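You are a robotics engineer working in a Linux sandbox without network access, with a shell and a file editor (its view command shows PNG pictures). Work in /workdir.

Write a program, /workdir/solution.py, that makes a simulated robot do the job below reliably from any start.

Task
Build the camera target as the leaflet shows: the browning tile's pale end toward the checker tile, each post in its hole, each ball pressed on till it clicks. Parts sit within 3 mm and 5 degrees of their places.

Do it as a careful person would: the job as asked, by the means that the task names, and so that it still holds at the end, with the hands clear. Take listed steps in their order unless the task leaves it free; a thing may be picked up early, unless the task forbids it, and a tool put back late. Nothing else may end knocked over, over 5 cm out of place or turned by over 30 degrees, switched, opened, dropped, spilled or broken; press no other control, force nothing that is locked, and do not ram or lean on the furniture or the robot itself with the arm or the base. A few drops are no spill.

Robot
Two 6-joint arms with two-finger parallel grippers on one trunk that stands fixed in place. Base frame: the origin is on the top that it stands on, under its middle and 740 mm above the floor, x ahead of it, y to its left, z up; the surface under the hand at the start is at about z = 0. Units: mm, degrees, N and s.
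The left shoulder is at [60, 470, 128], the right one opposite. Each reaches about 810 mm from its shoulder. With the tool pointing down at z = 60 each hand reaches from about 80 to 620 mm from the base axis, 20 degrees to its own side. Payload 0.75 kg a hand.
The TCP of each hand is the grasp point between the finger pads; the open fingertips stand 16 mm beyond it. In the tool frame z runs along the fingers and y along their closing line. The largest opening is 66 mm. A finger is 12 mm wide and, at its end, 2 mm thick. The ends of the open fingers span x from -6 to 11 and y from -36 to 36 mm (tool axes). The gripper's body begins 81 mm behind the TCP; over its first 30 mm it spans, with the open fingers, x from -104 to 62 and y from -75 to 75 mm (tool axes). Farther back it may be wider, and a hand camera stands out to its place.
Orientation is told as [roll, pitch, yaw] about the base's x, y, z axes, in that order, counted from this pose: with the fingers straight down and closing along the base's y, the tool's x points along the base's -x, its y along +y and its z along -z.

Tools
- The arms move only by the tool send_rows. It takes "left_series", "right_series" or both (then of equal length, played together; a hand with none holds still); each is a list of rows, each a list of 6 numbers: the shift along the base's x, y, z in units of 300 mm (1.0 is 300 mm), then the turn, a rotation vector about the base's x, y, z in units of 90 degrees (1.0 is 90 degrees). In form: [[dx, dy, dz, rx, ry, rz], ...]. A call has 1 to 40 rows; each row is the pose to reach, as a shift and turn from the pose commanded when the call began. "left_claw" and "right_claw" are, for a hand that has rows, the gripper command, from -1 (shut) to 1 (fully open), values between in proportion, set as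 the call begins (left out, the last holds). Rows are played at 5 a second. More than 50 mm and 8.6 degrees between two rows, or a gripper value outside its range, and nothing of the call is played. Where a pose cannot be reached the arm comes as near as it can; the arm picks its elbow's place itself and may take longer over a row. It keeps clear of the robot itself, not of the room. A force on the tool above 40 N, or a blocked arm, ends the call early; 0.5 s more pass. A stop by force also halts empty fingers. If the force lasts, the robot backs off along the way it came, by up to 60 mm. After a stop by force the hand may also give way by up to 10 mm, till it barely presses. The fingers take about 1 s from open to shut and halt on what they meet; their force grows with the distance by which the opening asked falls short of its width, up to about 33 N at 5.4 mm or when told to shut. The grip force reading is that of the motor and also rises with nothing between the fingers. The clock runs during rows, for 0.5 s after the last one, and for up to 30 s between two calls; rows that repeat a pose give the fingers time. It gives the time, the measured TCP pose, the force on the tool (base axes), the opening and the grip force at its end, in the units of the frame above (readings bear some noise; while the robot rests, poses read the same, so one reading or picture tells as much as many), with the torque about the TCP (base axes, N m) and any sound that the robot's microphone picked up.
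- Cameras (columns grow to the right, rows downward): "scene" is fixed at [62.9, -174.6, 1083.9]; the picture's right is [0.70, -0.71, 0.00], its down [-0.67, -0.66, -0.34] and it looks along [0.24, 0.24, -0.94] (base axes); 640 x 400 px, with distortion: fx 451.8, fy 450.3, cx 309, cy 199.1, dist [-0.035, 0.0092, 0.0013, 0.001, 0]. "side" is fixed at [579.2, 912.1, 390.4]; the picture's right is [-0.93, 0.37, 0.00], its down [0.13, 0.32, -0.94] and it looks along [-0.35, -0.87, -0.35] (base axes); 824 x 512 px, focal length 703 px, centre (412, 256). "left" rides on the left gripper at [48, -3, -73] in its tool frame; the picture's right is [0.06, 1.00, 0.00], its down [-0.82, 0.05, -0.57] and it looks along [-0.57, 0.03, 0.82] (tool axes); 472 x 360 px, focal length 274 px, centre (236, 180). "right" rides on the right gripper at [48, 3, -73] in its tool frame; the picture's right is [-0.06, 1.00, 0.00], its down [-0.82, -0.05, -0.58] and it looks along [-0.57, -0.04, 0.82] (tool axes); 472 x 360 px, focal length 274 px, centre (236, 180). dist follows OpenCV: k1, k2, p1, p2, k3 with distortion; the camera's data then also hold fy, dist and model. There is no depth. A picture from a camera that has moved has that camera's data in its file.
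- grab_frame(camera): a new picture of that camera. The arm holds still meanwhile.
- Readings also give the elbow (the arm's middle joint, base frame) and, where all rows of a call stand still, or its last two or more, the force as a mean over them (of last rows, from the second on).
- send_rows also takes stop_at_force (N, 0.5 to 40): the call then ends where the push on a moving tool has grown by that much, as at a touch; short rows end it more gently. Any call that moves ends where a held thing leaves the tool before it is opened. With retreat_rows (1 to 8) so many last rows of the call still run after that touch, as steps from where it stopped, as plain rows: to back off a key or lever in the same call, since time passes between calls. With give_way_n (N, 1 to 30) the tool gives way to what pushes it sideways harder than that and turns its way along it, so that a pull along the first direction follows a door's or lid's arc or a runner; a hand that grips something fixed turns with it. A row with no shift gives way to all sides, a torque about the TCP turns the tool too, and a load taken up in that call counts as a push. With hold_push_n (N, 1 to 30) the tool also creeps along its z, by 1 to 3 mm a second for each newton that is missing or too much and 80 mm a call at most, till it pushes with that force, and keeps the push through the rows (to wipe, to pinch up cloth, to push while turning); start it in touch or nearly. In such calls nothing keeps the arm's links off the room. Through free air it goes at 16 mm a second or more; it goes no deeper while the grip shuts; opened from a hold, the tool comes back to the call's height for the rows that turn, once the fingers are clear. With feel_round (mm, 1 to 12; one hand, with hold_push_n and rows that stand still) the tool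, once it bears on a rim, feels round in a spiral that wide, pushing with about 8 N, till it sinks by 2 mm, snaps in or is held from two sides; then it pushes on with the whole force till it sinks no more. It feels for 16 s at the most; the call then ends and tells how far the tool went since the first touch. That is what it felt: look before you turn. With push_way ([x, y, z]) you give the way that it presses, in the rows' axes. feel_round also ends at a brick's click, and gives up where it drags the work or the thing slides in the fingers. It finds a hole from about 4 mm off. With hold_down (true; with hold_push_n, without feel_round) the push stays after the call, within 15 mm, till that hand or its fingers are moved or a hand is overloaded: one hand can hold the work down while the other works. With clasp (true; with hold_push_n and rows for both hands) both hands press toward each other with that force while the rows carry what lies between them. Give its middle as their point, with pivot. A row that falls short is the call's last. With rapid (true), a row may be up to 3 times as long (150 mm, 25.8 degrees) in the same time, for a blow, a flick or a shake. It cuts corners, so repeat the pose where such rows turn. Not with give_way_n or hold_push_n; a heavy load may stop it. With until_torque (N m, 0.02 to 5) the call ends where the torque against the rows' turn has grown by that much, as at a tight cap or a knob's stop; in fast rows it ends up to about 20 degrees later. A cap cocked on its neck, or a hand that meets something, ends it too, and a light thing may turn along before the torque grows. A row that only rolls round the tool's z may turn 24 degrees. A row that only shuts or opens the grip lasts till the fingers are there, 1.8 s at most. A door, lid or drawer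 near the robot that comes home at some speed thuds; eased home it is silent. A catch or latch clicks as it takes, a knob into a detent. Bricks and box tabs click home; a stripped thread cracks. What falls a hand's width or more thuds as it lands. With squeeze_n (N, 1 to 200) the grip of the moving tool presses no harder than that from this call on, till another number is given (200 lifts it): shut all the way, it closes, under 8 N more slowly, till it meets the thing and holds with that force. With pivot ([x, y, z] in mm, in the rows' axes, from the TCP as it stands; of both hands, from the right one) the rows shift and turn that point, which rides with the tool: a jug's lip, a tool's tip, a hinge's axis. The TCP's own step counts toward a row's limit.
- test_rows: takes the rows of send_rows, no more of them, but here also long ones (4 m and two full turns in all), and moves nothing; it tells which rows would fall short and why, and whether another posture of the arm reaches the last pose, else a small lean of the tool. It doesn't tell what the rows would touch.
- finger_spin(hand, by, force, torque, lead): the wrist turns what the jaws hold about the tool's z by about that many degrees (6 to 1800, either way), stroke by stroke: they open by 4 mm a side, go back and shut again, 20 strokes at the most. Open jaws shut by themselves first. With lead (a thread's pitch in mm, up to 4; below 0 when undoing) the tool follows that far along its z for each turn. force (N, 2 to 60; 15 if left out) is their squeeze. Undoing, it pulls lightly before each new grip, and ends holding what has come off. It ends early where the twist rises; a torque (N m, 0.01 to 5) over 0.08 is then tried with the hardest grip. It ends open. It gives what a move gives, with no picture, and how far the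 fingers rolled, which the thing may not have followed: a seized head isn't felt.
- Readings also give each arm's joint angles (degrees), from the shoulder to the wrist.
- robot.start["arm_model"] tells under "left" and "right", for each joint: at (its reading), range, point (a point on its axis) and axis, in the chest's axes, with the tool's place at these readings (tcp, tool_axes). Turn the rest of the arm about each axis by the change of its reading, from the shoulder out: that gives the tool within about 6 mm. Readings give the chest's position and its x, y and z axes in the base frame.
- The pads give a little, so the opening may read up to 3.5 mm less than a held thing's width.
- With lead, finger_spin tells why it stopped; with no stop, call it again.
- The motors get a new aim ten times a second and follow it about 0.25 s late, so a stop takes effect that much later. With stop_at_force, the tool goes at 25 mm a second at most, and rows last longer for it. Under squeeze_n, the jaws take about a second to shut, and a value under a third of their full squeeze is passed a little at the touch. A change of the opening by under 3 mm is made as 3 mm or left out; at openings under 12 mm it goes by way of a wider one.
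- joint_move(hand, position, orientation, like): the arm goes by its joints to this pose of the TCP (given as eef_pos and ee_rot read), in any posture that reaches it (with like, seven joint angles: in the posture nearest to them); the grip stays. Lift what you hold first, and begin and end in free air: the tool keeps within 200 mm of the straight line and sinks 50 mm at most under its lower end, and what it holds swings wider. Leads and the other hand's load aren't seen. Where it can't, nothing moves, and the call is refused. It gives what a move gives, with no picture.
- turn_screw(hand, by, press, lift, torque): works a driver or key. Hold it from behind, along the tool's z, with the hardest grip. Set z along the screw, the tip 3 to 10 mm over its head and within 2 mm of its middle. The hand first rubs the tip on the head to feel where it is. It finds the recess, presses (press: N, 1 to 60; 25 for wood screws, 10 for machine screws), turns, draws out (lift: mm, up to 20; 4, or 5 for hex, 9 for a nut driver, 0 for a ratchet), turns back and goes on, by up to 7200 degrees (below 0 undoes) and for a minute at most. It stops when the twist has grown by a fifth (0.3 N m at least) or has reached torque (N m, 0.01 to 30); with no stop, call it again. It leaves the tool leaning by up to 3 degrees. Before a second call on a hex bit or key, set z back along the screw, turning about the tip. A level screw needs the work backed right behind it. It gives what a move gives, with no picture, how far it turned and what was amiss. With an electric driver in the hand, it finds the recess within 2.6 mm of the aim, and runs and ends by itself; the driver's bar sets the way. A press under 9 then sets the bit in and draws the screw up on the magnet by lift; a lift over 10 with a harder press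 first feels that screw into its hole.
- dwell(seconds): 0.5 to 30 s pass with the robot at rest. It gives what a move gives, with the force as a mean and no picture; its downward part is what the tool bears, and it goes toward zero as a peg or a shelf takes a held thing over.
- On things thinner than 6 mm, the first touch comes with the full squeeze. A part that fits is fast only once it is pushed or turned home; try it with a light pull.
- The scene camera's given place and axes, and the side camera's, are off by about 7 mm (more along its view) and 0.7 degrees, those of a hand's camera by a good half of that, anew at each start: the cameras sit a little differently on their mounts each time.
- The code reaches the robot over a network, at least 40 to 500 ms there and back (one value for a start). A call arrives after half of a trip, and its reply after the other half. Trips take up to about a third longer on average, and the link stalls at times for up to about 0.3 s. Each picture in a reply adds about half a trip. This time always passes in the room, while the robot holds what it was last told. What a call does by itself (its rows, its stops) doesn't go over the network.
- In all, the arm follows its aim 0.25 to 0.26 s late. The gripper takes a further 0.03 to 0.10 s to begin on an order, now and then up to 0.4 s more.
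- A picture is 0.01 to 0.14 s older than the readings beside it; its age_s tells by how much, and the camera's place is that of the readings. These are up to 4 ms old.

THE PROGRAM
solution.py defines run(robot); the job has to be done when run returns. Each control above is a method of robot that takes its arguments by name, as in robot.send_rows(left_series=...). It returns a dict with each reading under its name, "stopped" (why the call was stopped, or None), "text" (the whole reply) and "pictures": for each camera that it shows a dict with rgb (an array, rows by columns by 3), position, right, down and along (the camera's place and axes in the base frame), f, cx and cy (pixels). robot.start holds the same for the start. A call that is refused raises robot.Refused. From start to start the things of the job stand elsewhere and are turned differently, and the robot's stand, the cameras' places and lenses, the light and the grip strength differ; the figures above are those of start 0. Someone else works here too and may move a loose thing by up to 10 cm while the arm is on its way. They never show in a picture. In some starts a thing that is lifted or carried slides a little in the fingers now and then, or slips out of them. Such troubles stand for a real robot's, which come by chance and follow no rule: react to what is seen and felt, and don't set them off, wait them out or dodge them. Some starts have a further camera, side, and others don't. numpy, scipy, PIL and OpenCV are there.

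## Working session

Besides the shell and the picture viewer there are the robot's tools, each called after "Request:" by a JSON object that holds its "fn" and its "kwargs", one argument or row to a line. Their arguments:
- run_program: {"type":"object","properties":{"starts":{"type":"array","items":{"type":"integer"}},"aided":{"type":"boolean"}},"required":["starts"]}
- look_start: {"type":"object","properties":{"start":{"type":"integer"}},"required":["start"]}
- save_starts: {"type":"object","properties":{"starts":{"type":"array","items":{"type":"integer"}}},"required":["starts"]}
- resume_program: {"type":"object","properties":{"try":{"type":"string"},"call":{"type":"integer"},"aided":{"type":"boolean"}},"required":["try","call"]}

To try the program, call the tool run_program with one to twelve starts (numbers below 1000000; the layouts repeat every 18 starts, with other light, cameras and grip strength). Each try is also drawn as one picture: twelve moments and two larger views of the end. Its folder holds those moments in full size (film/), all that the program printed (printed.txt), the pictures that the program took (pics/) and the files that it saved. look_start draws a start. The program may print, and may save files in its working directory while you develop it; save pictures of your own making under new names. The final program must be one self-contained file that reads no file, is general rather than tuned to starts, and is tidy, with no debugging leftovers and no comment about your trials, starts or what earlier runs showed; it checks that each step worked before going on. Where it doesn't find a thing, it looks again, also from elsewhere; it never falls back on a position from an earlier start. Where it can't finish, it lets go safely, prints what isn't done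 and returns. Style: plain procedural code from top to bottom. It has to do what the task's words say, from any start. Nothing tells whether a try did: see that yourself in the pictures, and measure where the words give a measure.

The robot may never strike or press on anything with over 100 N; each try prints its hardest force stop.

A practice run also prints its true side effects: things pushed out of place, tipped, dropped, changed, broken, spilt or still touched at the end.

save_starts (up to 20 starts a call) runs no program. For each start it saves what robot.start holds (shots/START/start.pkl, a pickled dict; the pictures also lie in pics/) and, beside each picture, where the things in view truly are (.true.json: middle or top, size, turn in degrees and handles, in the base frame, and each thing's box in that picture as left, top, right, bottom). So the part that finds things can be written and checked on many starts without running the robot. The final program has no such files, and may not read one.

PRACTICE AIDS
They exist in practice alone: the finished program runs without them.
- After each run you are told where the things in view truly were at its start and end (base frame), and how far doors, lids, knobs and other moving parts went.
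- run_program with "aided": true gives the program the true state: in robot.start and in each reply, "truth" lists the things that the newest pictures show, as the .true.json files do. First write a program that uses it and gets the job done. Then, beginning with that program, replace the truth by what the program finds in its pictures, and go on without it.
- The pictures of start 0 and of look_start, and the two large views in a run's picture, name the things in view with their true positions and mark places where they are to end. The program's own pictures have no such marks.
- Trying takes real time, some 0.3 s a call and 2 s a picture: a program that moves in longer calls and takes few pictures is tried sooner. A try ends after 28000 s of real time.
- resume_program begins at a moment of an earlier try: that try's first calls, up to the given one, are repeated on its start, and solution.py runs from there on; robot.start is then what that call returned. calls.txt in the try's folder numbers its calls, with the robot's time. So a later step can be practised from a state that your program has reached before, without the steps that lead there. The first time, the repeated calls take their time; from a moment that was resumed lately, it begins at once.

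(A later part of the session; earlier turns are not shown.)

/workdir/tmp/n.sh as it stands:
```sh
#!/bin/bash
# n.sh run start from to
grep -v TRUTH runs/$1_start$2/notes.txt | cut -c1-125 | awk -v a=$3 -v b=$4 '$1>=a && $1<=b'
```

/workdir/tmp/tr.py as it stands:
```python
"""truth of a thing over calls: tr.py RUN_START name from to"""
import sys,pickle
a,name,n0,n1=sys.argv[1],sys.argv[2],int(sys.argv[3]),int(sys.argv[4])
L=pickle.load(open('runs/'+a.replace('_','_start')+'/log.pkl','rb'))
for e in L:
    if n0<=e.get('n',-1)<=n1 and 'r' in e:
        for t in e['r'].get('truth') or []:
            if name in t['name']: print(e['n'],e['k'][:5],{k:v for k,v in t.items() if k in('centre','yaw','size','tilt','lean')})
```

Request:
{"fn": "run_program", "kwargs": {
  "starts": [126,127,128,129,130,131,132,133,134,135,136,137],
  "aided": true
}}

```text
start 126: the program ran to its end; ended at 1301 s after 665 calls; force stops 0; side effects: none; picture: runs/025_start126/film.png
truly, at the start (base frame, mm): target plate middle [193.0, 174.0, 13.0], turned -83.0 degrees; checker tile middle [391.0, -56.0, 8.0], turned -75.0 degrees; browning tile middle [270.0, -347.0, 8.0], turned -6.0 degrees; red post middle [427.0, 349.0, 13.0], turned 160.0 degrees; blue post middle [493.0, 249.0, 51.0], turned -11.0 degrees; green post middle [452.0, 463.0, 44.0], turned 134.0 degrees; yellow post middle [345.0, 245.0, 36.0], turned -93.0 degrees; purple post middle [237.0, 428.0, 29.0], turned -48.0 degrees; marker ball middle [480.0, 113.0, 14.0], turned -42.0 degrees; marker ball middle [370.0, -215.0, 14.0], turned 179.0 degrees; marker ball middle [147.0, -117.0, 14.0], turned -173.0 degrees; marker ball middle [353.0, -310.0, 14.0], turned 15.0 degrees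; marker ball middle [452.0, -172.0, 14.0], turned -124.0 degrees; peg strip middle [300.0, -150.0, 7.0], turned -90.0 degrees; post block middle [350.0, 430.0, 10.0], turned -90.0 degrees; leaflet middle [624.0, -110.0, 133.0], turned -90.0 degrees
truly, at the end (base frame, mm): target plate middle [193.0, 174.0, 13.0], turned -83.0 degrees; checker tile middle [136.0, 226.0, 30.0], turned -83.0 degrees; browning tile middle [149.0, 120.0, 30.0], turned -83.0 degrees; red post middle [244.0, 271.0, 67.0], turned -48.0 degrees; blue post middle [258.0, 152.0, 59.0], turned -166.0 degrees; green post middle [265.0, 92.0, 52.0], turned 108.0 degrees; yellow post middle [201.0, 205.0, 44.0], turned -70.0 degrees; purple post middle [216.0, 87.0, 37.0], turned -101.0 degrees; marker ball middle [244.0, 271.0, 131.0], turned -51.0 degrees; marker ball middle [216.0, 87.0, 72.0], turned -159.0 degrees; marker ball middle [201.0, 205.0, 86.0], turned -167.0 degrees; marker ball middle [265.0, 92.0, 101.0], turned 40.0 degrees; marker ball middle [258.0, 152.0, 116.0], turned -148.0 degrees; post block middle [350.0, 430.0, 10.0], turned -90.0 degrees
DROP 82 checker tile [367.5 -36.8  79.3]
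Setback: injected drop
  at 82
HEARD 280 thud
DROP 281 blue post [217.  183.  192.7]
Setback: injected drop
  at 281
DROP 468 ball [266.7  93.5 133.5]
Setback: injected drop
  at 468
The camera target is built.
cpu 203

start 127: the program ran to its end; ended at 2171 s after 1228 calls; force stops 0; side effects: none; picture: runs/025_start127/film.png
truly, at the start (base frame, mm): target plate middle [258.0, 114.0, 13.0], turned -92.0 degrees; checker tile middle [313.0, -131.0, 8.0], turned -123.0 degrees; browning tile middle [307.0, -286.0, 8.0], turned -78.0 degrees; red post middle [291.0, 617.0, 13.0], turned -75.0 degrees; blue post middle [406.0, 423.0, 51.0], turned 46.0 degrees; green post middle [146.0, 321.0, 12.0], turned -112.0 degrees; yellow post middle [78.0, 153.0, 36.0], turned -24.0 degrees; purple post middle [186.0, 393.0, 29.0], turned 98.0 degrees; marker ball middle [410.0, 142.0, 14.0], turned -152.0 degrees; marker ball middle [63.0, 83.0, 14.0], turned -46.0 degrees; marker ball middle [130.0, 77.0, 14.0], turned -121.0 degrees; marker ball middle [150.0, -260.0, 14.0], turned -86.0 degrees; marker ball middle [107.0, -183.0, 14.0], turned 71.0 degrees; post block middle [250.0, 430.0, 10.0], turned -90.0 degrees; leaflet middle [504.0, -132.0, 133.0], turned -91.0 degrees; peg strip middle [200.0, -150.0, 7.0], turned -90.0 degrees
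truly, at the end (base frame, mm): target plate middle [258.0, 114.0, 13.0], turned -92.0 degrees; checker tile middle [210.0, 173.0, 30.0], turned -92.0 degrees; browning tile middle [206.0, 68.0, 30.0], turned -92.0 degrees; red post middle [323.0, 202.0, 67.0], turned -44.0 degrees; blue post middle [319.0, 82.0, 59.0], turned -5.0 degrees; green post middle [146.0, 321.0, 12.0], turned -112.0 degrees; yellow post middle [270.0, 144.0, 44.0], turned 33.0 degrees; purple post middle [235.0, 48.0, 44.0], turned 53.0 degrees; marker ball middle [410.0, 142.0, 14.0], turned -152.0 degrees; marker ball middle [63.0, 83.0, 14.0], turned -46.0 degrees; marker ball middle [130.0, 77.0, 14.0], turned -121.0 degrees; marker ball middle [150.0, -260.0, 14.0], turned -86.0 degrees; marker ball middle [107.0, -183.0, 14.0], turned 71.0 degrees; post block middle [250.0, 430.0, 10.0], turned -90.0 degrees
DROP 79 browning tile [ 313.9 -254.5   65.9]
Setback: injected drop
  at 79
DROP 233 purple post [260.   43.8 127.3]
Setback: injected drop
  at 233
Setback: the purple post isn't where it was
  at 372
Setback: the purple post isn't where it was
  at 428
Setback: the purple post isn't where it was
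  at 482
Setback: the purple post isn't where it was
  at 536
Setback: the purple post isn't where it was
  at 596
Setback: the purple post isn't where it was
  at 656
Setback: the purple post isn't where it was
  at 712
Setback: the purple post isn't where it was
  at 768
Setback: the purple post isn't where it was
  at 826
Setback: the purple post isn't where it was
  at 880
Setback: the purple post isn't where it was
  at 938
Setback: the purple post isn't where it was
  at 996
Setback: the purple post isn't where it was
  at 1050
Setback: the purple post isn't where it was
  at 1104
Setback: the purple post isn't where it was
  at 1162
Setback: the purple post isn't where it was
  at 1220
Not in place: green post, purple post, ball, ball, ball, ball, ball
cpu 733

start 128: the program ran to its end; ended at 1046 s after 674 calls; force stops 0; side effects: none; picture: runs/025_start128/film.png
truly, at the start (base frame, mm): target plate middle [355.0, -49.0, 13.0], turned -93.0 degrees; checker tile middle [272.0, -534.0, 8.0], turned 104.0 degrees; browning tile middle [359.0, -435.0, 8.0], turned -73.0 degrees; red post middle [187.0, 348.0, 13.0], turned -1.0 degrees; blue post middle [372.0, 175.0, 51.0], turned 144.0 degrees; green post middle [168.0, 92.0, 44.0], turned 38.0 degrees; yellow post middle [398.0, 336.0, 36.0], turned -3.0 degrees; purple post middle [468.0, 216.0, 29.0], turned -126.0 degrees; marker ball middle [323.0, -333.0, 14.0], turned -45.0 degrees; marker ball middle [399.0, -327.0, 14.0], turned -117.0 degrees; marker ball middle [163.0, -8.0, 14.0], turned 151.0 degrees; marker ball middle [374.0, -241.0, 14.0], turned 140.0 degrees; marker ball middle [142.0, -246.0, 14.0], turned 83.0 degrees; post block middle [300.0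, 230.0, 10.0], turned -90.0 degrees; peg strip middle [250.0, -350.0, 7.0], turned -90.0 degrees; leaflet middle [563.0, -332.0, 133.0], turned -91.0 degrees
truly, at the end (base frame, mm): target plate middle [355.0, -49.0, 13.0], turned -93.0 degrees; checker tile middle [308.0, 12.0, 30.0], turned -93.0 degrees; browning tile middle [303.0, -95.0, 30.0], turned -93.0 degrees; red post middle [422.0, 38.0, 67.0], turned -18.0 degrees; blue post middle [416.0, -82.0, 59.0], turned 10.0 degrees; green post middle [412.0, -142.0, 52.0], turned -53.0 degrees; yellow post middle [369.0, -19.0, 44.0], turned -35.0 degrees; purple post middle [363.0, -140.0, 37.0], turned -80.0 degrees; marker ball middle [422.0, 38.0, 131.0], turned -123.0 degrees; marker ball middle [416.0, -82.0, 116.0], turned -119.0 degrees; marker ball middle [363.0, -140.0, 72.0], turned 147.0 degrees; marker ball middle [369.0, -19.0, 86.0], turned 153.0 degrees; marker ball middle [412.0, -142.0, 101.0], turned 50.0 degrees; peg strip middle [250.0, -350.0, 7.0], turned -90.0 degrees; leaflet middle [563.0, -332.0, 133.0], turned -91.0 degrees; post block middle [300.0, 230.0, 10.0], turned -90.0 degrees
DROP 79 checker tile [ 336.1 -495.2   83.6]
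Setback: injected drop
  at 79
DROP 288 blue post [367.5 180.2  86.4]
Setback: injected drop
  at 288
Setback: the blue post has slid in the fingers
  at 341
HEARD 430 thud
DROP 431 ball [ 346.6 -106.6  206.1]
Setback: injected drop
  at 431
The camera target is built.
cpu 217

start 129: the program ran to its end; ended at 1172 s after 731 calls; force stops 0; side effects: none; picture: runs/025_start129/film.png
truly, at the start (base frame, mm): target plate middle [354.0, 4.0, 13.0], turned -91.0 degrees; checker tile middle [455.0, -232.0, 8.0], turned -174.0 degrees; browning tile middle [202.0, -174.0, 8.0], turned -107.0 degrees; red post middle [423.0, 224.0, 13.0], turned 7.0 degrees; blue post middle [521.0, 274.0, 51.0], turned 63.0 degrees; green post middle [451.0, 330.0, 44.0], turned 71.0 degrees; yellow post middle [212.0, -24.0, 36.0], turned 120.0 degrees; purple post middle [542.0, 140.0, 29.0], turned -137.0 degrees; marker ball middle [173.0, 50.0, 14.0], turned -70.0 degrees; marker ball middle [304.0, -494.0, 14.0], turned -86.0 degrees; marker ball middle [516.0, 23.0, 14.0], turned 50.0 degrees; marker ball middle [369.0, -238.0, 14.0], turned -30.0 degrees; marker ball middle [371.0, -378.0, 14.0], turned 175.0 degrees; peg strip middle [300.0, -300.0, 7.0], turned -90.0 degrees; leaflet middle [625.0, -274.0, 133.0], turned -89.0 degrees; post block middle [350.0, 280.0, 10.0], turned -90.0 degrees
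truly, at the end (base frame, mm): target plate middle [354.0, 4.0, 13.0], turned -91.0 degrees; checker tile middle [305.0, 63.0, 30.0], turned -91.0 degrees; browning tile middle [303.0, -43.0, 30.0], turned -91.0 degrees; red post middle [417.0, 93.0, 67.0], turned -28.0 degrees; blue post middle [415.0, -26.0, 59.0], turned 17.0 degrees; green post middle [414.0, -87.0, 52.0], turned 133.0 degrees; yellow post middle [366.0, 34.0, 44.0], turned 135.0 degrees; purple post middle [364.0, -86.0, 37.0], turned -159.0 degrees; marker ball middle [364.0, -86.0, 72.0], turned -100.0 degrees; marker ball middle [417.0, 93.0, 131.0], turned -47.0 degrees; marker ball middle [366.0, 34.0, 86.0], turned 36.0 degrees; marker ball middle [415.0, -26.0, 116.0], turned -15.0 degrees; marker ball middle [414.0, -87.0, 101.0], turned -156.0 degrees; peg strip middle [300.0, -300.0, 7.0], turned -90.0 degrees; post block middle [350.0, 280.0, 10.0], turned -90.0 degrees
Setback: the checker tile isn't where it was
  at 70
DROP 134 checker tile [339.7   0.5 168.4]
Setback: injected drop
  at 134
DROP 274 yellow post [203.5 -23.3  67.6]
Setback: injected drop
  at 274
Setback: the yellow post has slid in the fingers
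  at 327
DROP 579 ball [ 323.7 -483.2   95.7]
Setback: injected drop
  at 579
The camera target is built.
cpu 242

start 130: the program ran to its end; ended at 1200 s after 718 calls; force stops 0; side effects: none; picture: runs/025_start130/film.png
truly, at the start (base frame, mm): target plate middle [355.0, 1.0, 13.0], turned -91.0 degrees; checker tile middle [339.0, -239.0, 8.0], turned 159.0 degrees; browning tile middle [377.0, -364.0, 8.0], turned -126.0 degrees; red post middle [408.0, 413.0, 13.0], turned -132.0 degrees; blue post middle [162.0, 36.0, 51.0], turned -143.0 degrees; green post middle [486.0, 25.0, 44.0], turned 18.0 degrees; yellow post middle [494.0, 287.0, 36.0], turned 106.0 degrees; purple post middle [398.0, 202.0, 29.0], turned 22.0 degrees; marker ball middle [212.0, -495.0, 14.0], turned 94.0 degrees; marker ball middle [249.0, -402.0, 22.0], turned -17.0 degrees; marker ball middle [175.0, -70.0, 14.0], turned 154.0 degrees; marker ball middle [308.0, -150.0, 14.0], turned -85.0 degrees; marker ball middle [76.0, -264.0, 14.0], turned -73.0 degrees; post block middle [300.0, 280.0, 10.0], turned -90.0 degrees; peg strip middle [247.0, -337.0, 7.0], turned -88.0 degrees; leaflet middle [565.0, -307.0, 133.0], turned -91.0 degrees
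truly, at the end (base frame, mm): target plate middle [355.0, 1.0, 13.0], turned -91.0 degrees; checker tile middle [307.0, 59.0, 30.0], turned 89.0 degrees; browning tile middle [305.0, -46.0, 30.0], turned -91.0 degrees; red post middle [419.0, 90.0, 67.0], turned -16.0 degrees; blue post middle [417.0, -30.0, 59.0], turned -149.0 degrees; green post middle [416.0, -90.0, 52.0], turned 23.0 degrees; yellow post middle [368.0, 31.0, 44.0], turned 74.0 degrees; purple post middle [365.0, -89.0, 37.0], turned -135.0 degrees; marker ball middle [417.0, -30.0, 116.0], turned -14.0 degrees; marker ball middle [365.0, -89.0, 72.0], turned -26.0 degrees; marker ball middle [368.0, 31.0, 86.0], turned -177.0 degrees; marker ball middle [419.0, 90.0, 131.0], turned 34.0 degrees; marker ball middle [416.0, -90.0, 101.0], turned -118.0 degrees; peg strip middle [247.0, -337.0, 7.0], turned -88.0 degrees; post block middle [300.0, 280.0, 10.0], turned -90.0 degrees; leaflet middle [565.0, -307.0, 133.0], turned -91.0 degrees
DROP 119 browning tile [308.3 -40.4  60.6]
Setback: injected drop
  at 119
Setback: the purple post has slid in the fingers
  at 211
Setback: the purple post has slid in the fingers
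  at 215
DROP 293 green post [483.   24.2  73.5]
Setback: injected drop
  at 293
Setback: the green post has slid in the fingers
  at 346
DROP 533 ball [341.6 -97.  136.9]
Setback: injected drop
  at 533
The camera target is built.
cpu 219

start 131: the program ran to its end; ended at 2239 s after 1305 calls; force stops 0; side effects: none; picture: runs/025_start131/film.png
truly, at the start (base frame, mm): target plate middle [250.0, 90.0, 13.0], turned 69.0 degrees; checker tile middle [453.0, -145.0, 8.0], turned 79.0 degrees; browning tile middle [392.0, -339.0, 8.0], turned -165.0 degrees; red post middle [181.0, 295.0, 13.0], turned 29.0 degrees; blue post middle [338.0, 578.0, 51.0], turned 139.0 degrees; green post middle [530.0, 184.0, 44.0], turned 119.0 degrees; yellow post middle [555.0, 353.0, 36.0], turned -16.0 degrees; purple post middle [471.0, 309.0, 29.0], turned -40.0 degrees; marker ball middle [161.0, -367.0, 14.0], turned -170.0 degrees; marker ball middle [442.0, -31.0, 14.0], turned -17.0 degrees; marker ball middle [240.0, -143.0, 14.0], turned -143.0 degrees; marker ball middle [76.0, -127.0, 14.0], turned -112.0 degrees; marker ball middle [349.0, -128.0, 14.0], turned -59.0 degrees; post block middle [350.0, 380.0, 10.0], turned -90.0 degrees; peg strip middle [300.0, -200.0, 7.0], turned -90.0 degrees; leaflet middle [620.0, -184.0, 133.0], turned -92.0 degrees
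truly, at the end (base frame, mm): target plate middle [251.0, 90.0, 13.0], turned 69.0 degrees; checker tile middle [276.0, 17.0, 30.0], turned 68.0 degrees; browning tile middle [314.0, 116.0, 30.0], turned 69.0 degrees; red post middle [160.0, 28.0, 67.0], turned 69.0 degrees; blue post middle [204.0, 140.0, 59.0], turned 63.0 degrees; green post middle [225.0, 196.0, 52.0], turned 99.0 degrees; yellow post middle [229.0, 66.0, 44.0], turned -66.0 degrees; purple post middle [272.0, 177.0, 37.0], turned -56.0 degrees; marker ball middle [166.0, 51.0, 33.0], turned -40.0 degrees; marker ball middle [225.0, 196.0, 101.0], turned -21.0 degrees; marker ball middle [229.0, 66.0, 86.0], turned 77.0 degrees; marker ball middle [272.0, 177.0, 72.0], turned -73.0 degrees; marker ball middle [204.0, 140.0, 116.0], turned -156.0 degrees; post block middle [350.0, 380.0, 10.0], turned -90.0 degrees; peg strip middle [300.0, -200.0, 7.0], turned -90.0 degrees
DROP 104 browning tile [ 373.  -271.5   69.3]
Setback: injected drop
  at 104
HEARD 203 thud
Setback: the purple post isn't where it was
  at 204
DROP 355 blue post [340.1 580.7  85. ]
Setback: injected drop
  at 355
Setback: the blue post has slid in the fingers
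  at 408
HEARD 495 thud
DROP 496 ball [208.5 104.5 189.1]
Setback: injected drop
  at 496
Setback: the ball won't go into its place
  at 622
Not in place: ball
cpu 747

start 132: the program ran to its end; ended at 1087 s after 714 calls; force stops 0; side effects: none; picture: runs/025_start132/film.png
truly, at the start (base frame, mm): target plate middle [296.0, -21.0, 13.0], turned -88.0 degrees; checker tile middle [320.0, -238.0, 8.0], turned 43.0 degrees; browning tile middle [38.0, -125.0, 8.0], turned -5.0 degrees; red post middle [149.0, 343.0, 13.0], turned 86.0 degrees; blue post middle [345.0, 140.0, 51.0], turned 147.0 degrees; green post middle [157.0, 228.0, 44.0], turned 30.0 degrees; yellow post middle [410.0, 178.0, 36.0], turned 154.0 degrees; purple post middle [160.0, 114.0, 29.0], turned 14.0 degrees; marker ball middle [330.0, -467.0, 14.0], turned -52.0 degrees; marker ball middle [338.0, -380.0, 14.0], turned -98.0 degrees; marker ball middle [271.0, -330.0, 14.0], turned 145.0 degrees; marker ball middle [307.0, -520.0, 14.0], turned 36.0 degrees; marker ball middle [130.0, -80.0, 14.0], turned -51.0 degrees; leaflet middle [506.0, -280.0, 133.0], turned -89.0 degrees; post block middle [250.0, 280.0, 10.0], turned -90.0 degrees; peg strip middle [200.0, -300.0, 7.0], turned -90.0 degrees
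truly, at the end (base frame, mm): target plate middle [296.0, -21.0, 13.0], turned -88.0 degrees; checker tile middle [244.0, 35.0, 30.0], turned 92.0 degrees; browning tile middle [248.0, -71.0, 30.0], turned -88.0 degrees; red post middle [354.0, 71.0, 67.0], turned -43.0 degrees; blue post middle [359.0, -49.0, 59.0], turned -163.0 degrees; green post middle [361.0, -109.0, 52.0], turned -87.0 degrees; yellow post middle [307.0, 9.0, 44.0], turned 42.0 degrees; purple post middle [311.0, -111.0, 37.0], turned -12.0 degrees; marker ball middle [361.0, -109.0, 101.0], turned -49.0 degrees; marker ball middle [359.0, -49.0, 116.0], turned -109.0 degrees; marker ball middle [307.0, 9.0, 86.0], turned 169.0 degrees; marker ball middle [354.0, 71.0, 131.0], turned -142.0 degrees; marker ball middle [311.0, -111.0, 72.0], turned -77.0 degrees; leaflet middle [506.0, -280.0, 133.0], turned -89.0 degrees; post block middle [250.0, 280.0, 10.0], turned -90.0 degrees; peg strip middle [200.0, -300.0, 7.0], turned -90.0 degrees
DROP 108 browning tile [  45.4 -116.1   82.8]
Setback: injected drop
  at 108
Setback: the browning tile isn't where it was
  at 164
DROP 282 yellow post [382.9 108.2 154.3]
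Setback: injected drop
  at 282
DROP 493 ball [ 310.1 -288.5   76.2]
Setback: injected drop
  at 493
The camera target is built.
cpu 242

start 133: the program ran to its end; ended at 1594 s after 838 calls; force stops 0; side effects: none; picture: runs/025_start133/film.png
truly, at the start (base frame, mm): target plate middle [384.0, 88.0, 13.0], turned -85.0 degrees; checker tile middle [453.0, -116.0, 8.0], turned 68.0 degrees; browning tile middle [452.0, -201.0, 8.0], turned 1.0 degrees; red post middle [296.0, 577.0, 13.0], turned -66.0 degrees; blue post middle [132.0, 239.0, 51.0], turned 155.0 degrees; green post middle [446.0, 406.0, 44.0], turned 132.0 degrees; yellow post middle [276.0, 359.0, 36.0], turned 117.0 degrees; purple post middle [267.0, 290.0, 29.0], turned 58.0 degrees; marker ball middle [486.0, -348.0, 14.0], turned -165.0 degrees; marker ball middle [340.0, -360.0, 14.0], turned -2.0 degrees; marker ball middle [236.0, -168.0, 14.0], turned 60.0 degrees; marker ball middle [226.0, -100.0, 14.0], turned 90.0 degrees; marker ball middle [104.0, -311.0, 14.0], turned 132.0 degrees; post block middle [350.0, 380.0, 10.0], turned -90.0 degrees; peg strip middle [300.0, -200.0, 7.0], turned -90.0 degrees; leaflet middle [624.0, -184.0, 133.0], turned -90.0 degrees
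truly, at the end (base frame, mm): target plate middle [384.0, 88.0, 13.0], turned -85.0 degrees; checker tile middle [328.0, 141.0, 30.0], turned 95.0 degrees; browning tile middle [338.0, 35.0, 30.0], turned -85.0 degrees; red post middle [438.0, 183.0, 67.0], turned -5.0 degrees; blue post middle [448.0, 63.0, 59.0], turned -175.0 degrees; green post middle [454.0, 3.0, 52.0], turned 114.0 degrees; yellow post middle [393.0, 118.0, 44.0], turned 121.0 degrees; purple post middle [404.0, -1.0, 37.0], turned -72.0 degrees; marker ball middle [438.0, 183.0, 131.0], turned 141.0 degrees; marker ball middle [448.0, 63.0, 116.0], turned 138.0 degrees; marker ball middle [454.0, 3.0, 101.0], turned -69.0 degrees; marker ball middle [393.0, 118.0, 86.0], turned 90.0 degrees; marker ball middle [404.0, -1.0, 72.0], turned -96.0 degrees; post block middle [350.0, 380.0, 10.0], turned -90.0 degrees; peg strip middle [300.0, -200.0, 7.0], turned -90.0 degrees
DROP 80 checker tile [ 452.9 -120.1   59.2]
Setback: injected drop
  at 80
Setback: the browning tile doesn't sit right
  at 195
DROP 407 red post [380.8 544.8  72.9]
Setback: injected drop
  at 407
Setback: the ball isn't where it was
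  at 522
DROP 591 ball [396.3 116.7 135.6]
Setback: injected drop
  at 591
The camera target is built.
cpu 299

start 134: the program ran to its end; ended at 1018 s after 658 calls; force stops 0; side effects: none; picture: runs/025_start134/film.png
truly, at the start (base frame, mm): target plate middle [333.0, -7.0, 13.0], turned 5.0 degrees; checker tile middle [411.0, -182.0, 8.0], turned 12.0 degrees; browning tile middle [445.0, -407.0, 8.0], turned -74.0 degrees; red post middle [495.0, 296.0, 13.0], turned -16.0 degrees; blue post middle [338.0, 178.0, 51.0], turned 18.0 degrees; green post middle [248.0, 287.0, 44.0], turned 178.0 degrees; yellow post middle [277.0, 129.0, 36.0], turned 22.0 degrees; purple post middle [373.0, 526.0, 29.0], turned -86.0 degrees; marker ball middle [379.0, -290.0, 14.0], turned 120.0 degrees; marker ball middle [292.0, -261.0, 22.0], turned 6.0 degrees; marker ball middle [220.0, -310.0, 14.0], turned 156.0 degrees; marker ball middle [377.0, -362.0, 14.0], turned 114.0 degrees; marker ball middle [188.0, -397.0, 14.0], turned -24.0 degrees; peg strip middle [300.0, -250.0, 7.0], turned -90.0 degrees; leaflet middle [627.0, -173.0, 133.0], turned -90.0 degrees; post block middle [350.0, 330.0, 10.0], turned -90.0 degrees
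truly, at the end (base frame, mm): target plate middle [333.0, -7.0, 13.0], turned 5.0 degrees; checker tile middle [279.0, -62.0, 30.0], turned 5.0 degrees; browning tile middle [385.0, -53.0, 30.0], turned 5.0 degrees; red post middle [238.0, 47.0, 67.0], turned 125.0 degrees; blue post middle [358.0, 57.0, 59.0], turned 14.0 degrees; green post middle [417.0, 62.0, 52.0], turned 168.0 degrees; yellow post middle [302.0, 2.0, 44.0], turned 4.0 degrees; purple post middle [422.0, 13.0, 37.0], turned -159.0 degrees; marker ball middle [238.0, 47.0, 131.0], turned 169.0 degrees; marker ball middle [422.0, 13.0, 72.0], turned 115.0 degrees; marker ball middle [302.0, 2.0, 86.0], turned 175.0 degrees; marker ball middle [358.0, 57.0, 116.0], turned 63.0 degrees; marker ball middle [417.0, 62.0, 101.0], turned -125.0 degrees; post block middle [350.0, 330.0, 10.0], turned -90.0 degrees; peg strip middle [300.0, -250.0, 7.0], turned -90.0 degrees
DROP 106 browning tile [ 455.  -325.3   83.4]
Setback: injected drop
  at 106
DROP 224 yellow post [269.  127.   68.1]
Setback: injected drop
  at 224
Setback: the yellow post has slid in the fingers
  at 277
DROP 400 ball [ 282.3 -262.5   68.5]
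Setback: injected drop
  at 400
The camera target is built.
cpu 186

start 135: the program ran to its end; ended at 1046 s after 702 calls; force stops 0; side effects: none; picture: runs/025_start135/film.png
truly, at the start (base frame, mm): target plate middle [353.0, 167.0, 13.0], turned -90.0 degrees; checker tile middle [212.0, -79.0, 8.0], turned -72.0 degrees; browning tile middle [194.0, -304.0, 8.0], turned 24.0 degrees; red post middle [269.0, 448.0, 13.0], turned -3.0 degrees; blue post middle [502.0, 459.0, 51.0], turned -81.0 degrees; green post middle [299.0, 617.0, 44.0], turned -57.0 degrees; yellow post middle [454.0, 369.0, 36.0], turned -16.0 degrees; purple post middle [454.0, 527.0, 29.0], turned 122.0 degrees; marker ball middle [176.0, -202.0, 14.0], turned 117.0 degrees; marker ball middle [163.0, 151.0, 14.0], turned 131.0 degrees; marker ball middle [389.0, 14.0, 14.0], turned -113.0 degrees; marker ball middle [434.0, -48.0, 14.0], turned 112.0 degrees; marker ball middle [415.0, -198.0, 14.0], turned 97.0 degrees; post block middle [350.0, 430.0, 10.0], turned -90.0 degrees; peg strip middle [300.0, -150.0, 7.0], turned -90.0 degrees; leaflet middle [608.0, -128.0, 133.0], turned -89.0 degrees
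truly, at the end (base frame, mm): target plate middle [353.0, 167.0, 13.0], turned -90.0 degrees; checker tile middle [302.0, 225.0, 30.0], turned -90.0 degrees; browning tile middle [302.0, 119.0, 30.0], turned -90.0 degrees; red post middle [414.0, 258.0, 67.0], turned -1.0 degrees; blue post middle [415.0, 137.0, 59.0], turned -127.0 degrees; green post middle [415.0, 77.0, 52.0], turned -105.0 degrees; yellow post middle [364.0, 197.0, 44.0], turned -32.0 degrees; purple post middle [365.0, 77.0, 37.0], turned 56.0 degrees; marker ball middle [365.0, 77.0, 72.0], turned -138.0 degrees; marker ball middle [414.0, 258.0, 131.0], turned -177.0 degrees; marker ball middle [364.0, 197.0, 86.0], turned 127.0 degrees; marker ball middle [415.0, 137.0, 116.0], turned 127.0 degrees; marker ball middle [415.0, 77.0, 101.0], turned -144.0 degrees; post block middle [350.0, 430.0, 10.0], turned -90.0 degrees
DROP 108 browning tile [ 284.8 -146.2   73.5]
Setback: injected drop
  at 108
DROP 317 red post [411.8 245.6  96.7]
Setback: injected drop
  at 317
DROP 567 ball [422.  251.6 148.3]
Setback: injected drop
  at 567
Setback: the ball has slid in the fingers
  at 620
The camera target is built.
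cpu 209

start 136: the program ran to its end; ended at 1414 s after 843 calls; force stops 0; side effects: none; picture: runs/025_start136/film.png
truly, at the start (base frame, mm): target plate middle [374.0, 129.0, 13.0], turned -91.0 degrees; checker tile middle [412.0, -101.0, 8.0], turned -129.0 degrees; browning tile middle [336.0, -340.0, 8.0], turned -34.0 degrees; red post middle [432.0, 461.0, 16.0], turned 100.0 degrees; blue post middle [546.0, 332.0, 51.0], turned -7.0 degrees; green post middle [223.0, 488.0, 44.0], turned 143.0 degrees; yellow post middle [182.0, 94.0, 36.0], turned 122.0 degrees; purple post middle [418.0, 594.0, 29.0], turned -45.0 degrees; marker ball middle [284.0, 283.0, 14.0], turned 76.0 degrees; marker ball middle [145.0, -66.0, 14.0], turned 124.0 degrees; marker ball middle [134.0, -263.0, 14.0], turned -33.0 degrees; marker ball middle [237.0, -140.0, 14.0], turned 17.0 degrees; marker ball middle [108.0, 101.0, 14.0], turned -41.0 degrees; post block middle [350.0, 430.0, 10.0], turned -90.0 degrees; peg strip middle [300.0, -150.0, 7.0], turned -90.0 degrees
truly, at the end (base frame, mm): target plate middle [374.0, 129.0, 13.0], turned -91.0 degrees; checker tile middle [325.0, 187.0, 30.0], turned -91.0 degrees; browning tile middle [324.0, 81.0, 30.0], turned -91.0 degrees; red post middle [438.0, 217.0, 67.0], turned 14.0 degrees; blue post middle [436.0, 97.0, 59.0], turned 30.0 degrees; green post middle [435.0, 37.0, 52.0], turned -128.0 degrees; yellow post middle [387.0, 158.0, 44.0], turned 166.0 degrees; purple post middle [385.0, 38.0, 37.0], turned -135.0 degrees; marker ball middle [436.0, 97.0, 116.0], turned 16.0 degrees; marker ball middle [387.0, 158.0, 86.0], turned -131.0 degrees; marker ball middle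 [385.0, 38.0, 72.0], turned -49.0 degrees; marker ball middle [438.0, 217.0, 131.0], turned 19.0 degrees; marker ball middle [435.0, 37.0, 101.0], turned 3.0 degrees; post block middle [350.0, 430.0, 10.0], turned -90.0 degrees
Setback: the browning tile isn't where it was
  at 70
DROP 134 browning tile [ 435.7 -206.2   72.6]
Setback: injected drop
  at 134
DROP 380 blue post [432.6  97.3 109.7]
Setback: injected drop
  at 380
Setback: the blue post has slid in the fingers
  at 433
Setback: the blue post isn't seen where it was put
  at 444
HEARD 569 thud
DROP 570 ball [326.2  -4.  143.9]
Setback: injected drop
  at 570
The camera target is built.
cpu 304

start 137: the program ran to its end; ended at 1132 s after 737 calls; force stops 0; side effects: none; picture: runs/025_start137/film.png
truly, at the start (base frame, mm): target plate middle [382.0, 114.0, 13.0], turned -93.0 degrees; checker tile middle [413.0, -339.0, 8.0], turned 71.0 degrees; browning tile middle [312.0, -425.0, 8.0], turned 125.0 degrees; red post middle [477.0, 319.0, 12.0], turned 97.0 degrees; blue post middle [546.0, 211.0, 51.0], turned 149.0 degrees; green post middle [204.0, 307.0, 44.0], turned 72.0 degrees; yellow post middle [214.0, 204.0, 36.0], turned -169.0 degrees; purple post middle [266.0, 344.0, 29.0], turned 145.0 degrees; marker ball middle [210.0, 141.0, 14.0], turned -138.0 degrees; marker ball middle [441.0, -43.0, 14.0], turned -12.0 degrees; marker ball middle [151.0, -179.0, 14.0], turned -78.0 degrees; marker ball middle [164.0, 5.0, 14.0], turned -19.0 degrees; marker ball middle [223.0, -74.0, 14.0], turned 173.0 degrees; peg strip middle [300.0, -200.0, 7.0], turned -90.0 degrees; post block middle [350.0, 380.0, 10.0], turned -90.0 degrees; leaflet middle [617.0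, -187.0, 133.0], turned -90.0 degrees
truly, at the end (base frame, mm): target plate middle [382.0, 114.0, 13.0], turned -93.0 degrees; checker tile middle [334.0, 175.0, 30.0], turned 87.0 degrees; browning tile middle [329.0, 69.0, 30.0], turned -93.0 degrees; red post middle [448.0, 200.0, 67.0], turned -53.0 degrees; blue post middle [441.0, 81.0, 59.0], turned 132.0 degrees; green post middle [439.0, 20.0, 52.0], turned 99.0 degrees; yellow post middle [395.0, 143.0, 44.0], turned -142.0 degrees; purple post middle [389.0, 23.0, 37.0], turned -135.0 degrees; marker ball middle [448.0, 200.0, 131.0], turned -97.0 degrees; marker ball middle [441.0, 81.0, 116.0], turned -7.0 degrees; marker ball middle [389.0, 23.0, 72.0], turned 54.0 degrees; marker ball middle [439.0, 20.0, 101.0], turned 22.0 degrees; marker ball middle [395.0, 143.0, 86.0], turned -160.0 degrees; post block middle [350.0, 380.0, 10.0], turned -90.0 degrees; peg strip middle [300.0, -200.0, 7.0], turned -90.0 degrees
DROP 82 browning tile [ 375.3 -332.9   99.5]
Setback: injected drop
  at 82
DROP 221 purple post [270.2 337.2  70. ]
Setback: injected drop
  at 221
Setback: the ball isn't where it was
  at 507
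DROP 579 ball [442.9  73.4 148.1]
Setback: injected drop
  at 579
The camera target is built.
cpu 257
```

```bash
cd /workdir; tmp/n.sh 025 127 233 430 | grep -v "cand \(block\|strip\|ball\)" | cut -c1-170 | awk 'NR<70'; python tmp/tr.py 025_127 purple 232 235 | cut -c1-150;  python tmp/tr.py 025_127 purple 370 372 | cut -c1-150
```

```text
233 DROP purple post [260.   43.8 127.3]
233 SETBACK injected drop
283    leaflet 0.588103850591287
283    cand checker tile [202.1 175.   38. ] 0 on 1.17 True [0.92, 0.94, 0.98, 0.96]
283    cand browning tile [199.8  69.   38. ] 0 on 1.17 True [0.95, 0.89, 0.88, 0.99]
283    cand browning tile [174.8  56.   36.7] 1  0.56 True [0.61]
283    cand red post [324.3 630.8  14.8] 95  0.99 True [1.0, 0.99, 0.98, 0.73]
283    cand red post [324.3 630.9  14.8] 95  0.99 False [1.0, 0.99, 0.97, 0.73]
283    cand red post [237.  603.8  11.4] 89  0.65 False [0.61, 0.5, 0.7, 0.39]
283    cand blue post [397.1 423.6  14.1] 0  0.99 True [0.98, 1.0, 0.98]
283    cand blue post [397.2 423.6  14. ] 0  0.99 False [0.98, 1.0, 0.98]
283    cand blue post [397.  423.3  14.6] 95  0.68 True [0.66, 0.44, 0.71, 0.21]
283    cand green post [167.4 324.2  15.2] 97  0.83 True [0.83, 0.83, 0.65]
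283    cand green post [167.4 324.1  15.3] 97  0.83 False [0.82, 0.83, 0.65]
283    cand green post [105.7 311.   14.4] 96  0.68 False [0.54, 0.5, 0.82]
283    cand yellow post [ 70.9 152.6  13. ] 0  0.96 True [0.78, 0.97, 0.95]
283    cand yellow post [ 70.9 152.8  13.3] 0  0.96 False [0.78, 0.97, 0.95]
283    cand purple post [242.1  50.5  38.2] 103  0.75 True [0.55, 0.95, 0.39, 0.32]
283    cand purple post [233.4  48.1  37.3] 3  0.72 False [0.85, 0.59, 0.47, 0.48]
283    cand purple post [233.9  45.9  28.1] 2  0.72 False [0.87, 0.57, 0.47, 0.48]
283    cand purple post [219.   35.1  38.8] 104  0.56 False [0.42, 0.18, 0.62]
283 STOCK lacking [] placed 2
283 PLAN yellow post [ 70.9 152.6  14. ] -> plate left 0.0 cost 2.8 473.2
285    refit yello m1.00 s1.00 [-0.3  0.2 -0.1 -0.3  0.1  0. ]
287    refit yello m0.98 s1.00 [ 0.1  0.3 -0.3  0.3 -0.1 -0. ]
289    refit yello m0.96 s1.00 [ 0.2 -0.2 -0.6  0.2  0.  -0. ]
291    gap 14.4
293    held yello m1.00 s0.54 [-0.2  0.5 -1.   0.7 -1.1  0. ]
295    refit plate m1.00 s0.25 [-0.4 -0.5 -0.2 -0.   0.   0.1]
297    held yello m1.00 s0.53 [ 0.2 -0.   0.5 -0.   1.   0. ]
297    refit plate m0.98 s0.20 [-0.2 -0.  -0.1  0.   0.  -0. ]
299    held yello m1.00 s0.53 [-0.1  0.   0.   0.   0.   0. ]
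299    refit plate m0.97 s0.18 [ 0.4 -0.1  0.1  0.  -0.   0. ]
300    at [-0.  -0.4 17.2] [0. 0.]
301    lower [ 0.1 -0.3 10.3]
302    lower [ 0.2 -0.3  6.3]
303    lower [ 0.  -0.2 -0.2]
304    press 4 [ 0.  -0.3 -0. ]
308    refit yello m1.00 s1.00 [ 0.1  0.  -0.2 -0.1 -0.1  0. ]
308    miss [ 0.1  0.  -0.2 -0.1 -0.1  0. ]
308 PLAN blue post [397.1 423.6  14.1] -> plate left 15.0 cost 3.2 529.8
310    refit blue  m1.00 s1.00 [-0.4  0.8 -0.8 -0.   0.   2.9]
312    refit blue  m1.00 s1.00 [ 1.   0.1 -1.2  0.1  0.7 -0.1]
315    refit blue  m1.00 s1.00 [-0.3 -0.1  0.3 -0.   0.3 -0. ]
319    gap 14.7
321    held blue  m0.98 s0.67 [-0.4  0.4 -0.6 -0.   0.2  0. ]
323    refit plate m1.00 s0.15 [-0.6  0.5  0.1  0.  -0.   0. ]
325    held blue  m0.90 s0.68 [-0.  -0.   0.1  0.   0.2 -0. ]
325    refit plate m0.99 s0.15 [ 0.4 -0.3  0.1 -0.   0.   0. ]
327    held blue  m0.83 s0.68 [ 0.   0.  -0.2 -0.   0.2  0. ]
327    refit plate m0.99 s0.12 [-0.3 -0.3 -0.  -0.   0.   0.1]
328    at [ 0.9  0.6 16.2] [0. 0.]
329    lower [0.5 0.3 9.9]
330    lower [0.4 0.2 6.3]
331    lower [ 0.6  0.1 -0.7]
332    press 4 [ 0.2  0.2 -0.7]
336    refit blue  m0.87 s1.00 [ 1.  -1.  -0.8 -0.4 -0.1  0. ]
336    miss [ 1.  -1.  -0.8 -0.4 -0.1  0. ]
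336 PLAN red post [324.3 630.8  16.8] -> plate left 95.0 cost 11.0 567.4
338    refit red p m0.86 s1.00 [ 0.2 -1.  -1.2  0.  -0.1  0.2]
340    refit red p m1.00 s0.51 [-2.1  0.5 -3.3 -0.   0.1  0.1]
342    refit red p m0.98 s0.50 [ 0.1  0.2  0.2 -0.1  0.4 -0.1]
344    gap 14.7
346    held red p m1.00 s0.36 [ 1.1 -0.1 -1.6 -0.   0.3 -0.3]
349    refit plate m1.00 s0.30 [ 0.3  0.8 -0.3  0.  -0.  -0.1]
351    held red p m0.84 s0.35 [-0.1  0.  -0.5  0.   0.4  0.1]
351    refit plate m0.00 s0.00 [ 0.   0.   0.3 -0.   0.   0. ]
353    held red p m0.83 s0.36 [-0.3  0.   0.  -0.   0.2 -0. ]
353    refit plate m0.00 s0.00 [ 0.   0.   0.3 -0.   0.   0. ]
232 send_ {'centre': [235.0, 48.0, 44.0], 'size': [33.0, 33.0, 58.0], 'yaw': 53.0, 'tilt': 48}
233 send_ {'centre': [235.0, 48.0, 44.0], 'size': [33.0, 33.0, 58.0], 'yaw': 53.0, 'tilt': 48}
234 send_ {'centre': [235.0, 48.0, 44.0], 'size': [33.0, 33.0, 58.0], 'yaw': 53.0, 'tilt': 48}
235 send_ {'centre': [235.0, 48.0, 44.0], 'size': [33.0, 33.0, 58.0], 'yaw': 53.0, 'tilt': 48}
370 grab_ {'centre': [235.0, 48.0, 44.0], 'size': [33.0, 33.0, 58.0], 'yaw': 53.0, 'tilt': 48}
371 send_ {'centre': [235.0, 48.0, 44.0], 'size': [33.0, 33.0, 58.0], 'yaw': 53.0, 'tilt': 48}
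372 grab_ {'centre': [235.0, 48.0, 44.0], 'size': [33.0, 33.0, 58.0], 'yaw': 53.0, 'tilt': 48}
```

```bash
cd /workdir; tmp/n.sh 025 130 195 240 | cut -c1-170; python tmp/tr.py 025_130 purple 205 216 | cut -c1-150; tmp/n.sh 025 131 496 700 | grep  "PLAN\|STOCK\|SETB\|cand ball" | cut -c1-170 | head -40; python tmp/tr.py 025_131 purple 200 205 | cut -c1-150
```

```text
195 PLAN purple post [400.  204.2  14. ] -> plate left 30.0 cost 4.4 371.9
197    refit purpl m1.00 s1.00 [-0.9  0.5 -0.9  0.4  0.1  1.8]
199    refit purpl m0.93 s1.00 [ 0.5  0.5 -0.5 -0.3  0.1  0. ]
202    refit purpl m0.95 s1.00 [-0.2  0.   0.   0.1 -0.  -0. ]
205    gap 14.4
207    held purpl m1.00 s0.65 [-0.3  1.8 -0.2 -0.5 -0.1  0.3]
209    refit plate m1.00 s0.31 [ 0.  -0.5 -0.1 -0.  -0.  -0.1]
211    held purpl m0.82 s0.67 [ -8.7   0.1  17.8  -5.2 -13.3  -6.7]
211 SETBACK the purple post has slid in the fingers
211 PLAN purple post [399.4 205.2  14. ] -> plate left 17.0 cost 3.0 395.8
213    refit plate m1.00 s0.32 [ 0.2 -0.4 -0.1 -0.  -0.  -0.1]
215    held purpl m0.90 s0.68 [ -2.2   0.2   4.6   1.8 -12.3  -0.1]
215 SETBACK the purple post has slid in the fingers
215 PLAN purple post [399.4 205.2  14. ] -> table left 5.0 cost 0.7 407.1
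217    held purpl m1.00 s0.67 [ 0.1  0.   0.1  0.   0.5 -0. ]
221    lower [ 0.3 -0.   0.7]
225    refit purpl m0.96 s1.00 [ 0.9 -0.4 -0.5 -0.3 -0.1  0. ]
225    miss [ 0.9 -0.4 -0.5 -0.3 -0.1  0. ]
226 PLAN purple post [210.9 -20.4  14. ] -> plate right 15.0 cost 2.1 429.1
228    refit purpl m1.00 s1.00 [ 0.1  1.1 -0.9  0.8  0.1 -0.2]
230    refit purpl m0.94 s1.00 [ 0.1  0.5 -0.2 -0.2  0.2  0. ]
232    refit purpl m0.83 s1.00 [ 0.2 -0.3  0.1 -0.1 -0.1 -0. ]
234    gap 14.4
236    held purpl m0.98 s0.61 [-0.2  0.6 -0.5  0.1 -1.2 -0. ]
238    refit plate m1.00 s0.26 [-0.6  0.5  0.1  0.   0.   0.1]
240    held purpl m0.92 s0.61 [ 0.2  0.  -0.2  0.2  0.2 -0. ]
240    refit plate m1.00 s0.21 [ 0.6  0.3 -0.4  0.   0.   0.1]
205 send_ {'centre': [396.0, 202.0, 29.0], 'size': [33.0, 33.0, 58.0], 'yaw': 20.0, 'tilt': 1}
206 send_ {'centre': [396.0, 203.0, 62.0], 'size': [33.0, 33.0, 58.0], 'yaw': 20.0, 'tilt': 1}
207 grab_ {'centre': [396.0, 203.0, 63.0], 'size': [33.0, 33.0, 58.0], 'yaw': 20.0, 'tilt': 1}
208 send_ {'centre': [358.0, -28.0, 145.0], 'size': [33.0, 33.0, 58.0], 'yaw': 30.0, 'tilt': 20}
209 grab_ {'centre': [358.0, -28.0, 145.0], 'size': [33.0, 33.0, 58.0], 'yaw': 30.0, 'tilt': 20}
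210 send_ {'centre': [374.0, -100.0, 62.0], 'size': [33.0, 33.0, 58.0], 'yaw': -109.0, 'tilt': 24}
211 grab_ {'centre': [374.0, -100.0, 62.0], 'size': [33.0, 33.0, 58.0], 'yaw': -109.0, 'tilt': 24}
212 send_ {'centre': [355.0, -30.0, 151.0], 'size': [33.0, 33.0, 58.0], 'yaw': 31.0, 'tilt': 21}
213 grab_ {'centre': [355.0, -30.0, 151.0], 'size': [33.0, 33.0, 58.0], 'yaw': 31.0, 'tilt': 21}
214 send_ {'centre': [368.0, -88.0, 79.0], 'size': [33.0, 33.0, 58.0], 'yaw': -100.0, 'tilt': 11}
215 grab_ {'centre': [368.0, -88.0, 79.0], 'size': [33.0, 33.0, 58.0], 'yaw': -100.0, 'tilt': 11}
216 send_ {'centre': [205.0, -23.0, 60.0], 'size': [33.0, 33.0, 58.0], 'yaw': -114.0, 'tilt': 1}
496 SETBACK injected drop
546    cand ball [167.7  51.5  35.5] 0  1.00 True [1.0, 1.0]
546    cand ball [  77.4 -127.7   14.3] 0  0.96 True [0.96, 0.96, 0.86, 0.74]
546    cand ball [  77.7 -125.9   15.8] 0  0.90 False [0.69, 0.96, 0.85, 0.74]
546    cand ball [ 241.7 -143.    12.5] 0  0.83 True [0.83, 0.77, 0.82, 0.75]
546    cand ball [442.7 -26.6  16.4] 0  0.82 True [0.64, 0.73, 0.7, 0.92]
546    cand ball [445.5 -30.7  13. ] 0  0.81 False [0.82, 0.65, 0.74, 0.79]
546    cand ball [ 352.  -125.3   14.3] 0  0.81 True [0.72, 0.83, 0.71, 0.78]
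546    cand ball [ 238.7 -138.1   16.4] 0  0.79 False [0.68, 0.68, 0.82, 0.75]
546    cand ball [ 351.2 -123.8   16.1] 0  0.77 False [0.69, 0.74, 0.7, 0.8]
546    cand ball [228.8  64.8  86.9] 0  0.57 True [0.16, 0.31, 0.65, 0.32]
546    cand ball [508.3 775.5  15.3] 0  0.56 True [0.53, 0.19, 0.58, 0.34]
546 STOCK lacking [] placed 7
546 PLAN ball [167.7  51.5  37. ] -> purple post left 0.0 cost 3.0 879.4
548 PLAN ball [  77.4 -127.7   15. ] -> purple post left 15.0 cost 3.9 913.0
583 PLAN ball [ 241.7 -143.    15. ] -> yellow post right 15.0 cost 4.1 964.8
622 SETBACK the ball won't go into its place
622 PLAN ball [ 240.6 -143.2   15. ] -> table right 15.0 cost 1.0 1024.6
632 PLAN ball [350.2 -20.6  15. ] -> yellow post left 15.0 cost 3.7 1041.9
666 PLAN ball [442.7 -26.6  16.4] -> green post left 30.0 cost 5.9 1088.6
200 grab_ {'centre': [471.0, 309.0, 29.0], 'size': [33.0, 33.0, 58.0], 'yaw': -40.0, 'tilt': 0}
201 send_ {'centre': [471.0, 309.0, 29.0], 'size': [33.0, 33.0, 58.0], 'yaw': -40.0, 'tilt': 0}
202 grab_ {'centre': [471.0, 309.0, 29.0], 'size': [33.0, 33.0, 58.0], 'yaw': -40.0, 'tilt': 0}
203 send_ {'centre': [466.0, 260.0, 13.0], 'size': [33.0, 33.0, 58.0], 'yaw': 2.0, 'tilt': 104}
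204 grab_ {'centre': [464.0, 239.0, 13.0], 'size': [33.0, 33.0, 58.0], 'yaw': 1.0, 'tilt': 104}
205 send_ {'centre': [463.0, 233.0, 13.0], 'size': [33.0, 33.0, 58.0], 'yaw': 1.0, 'tilt': 104}
```

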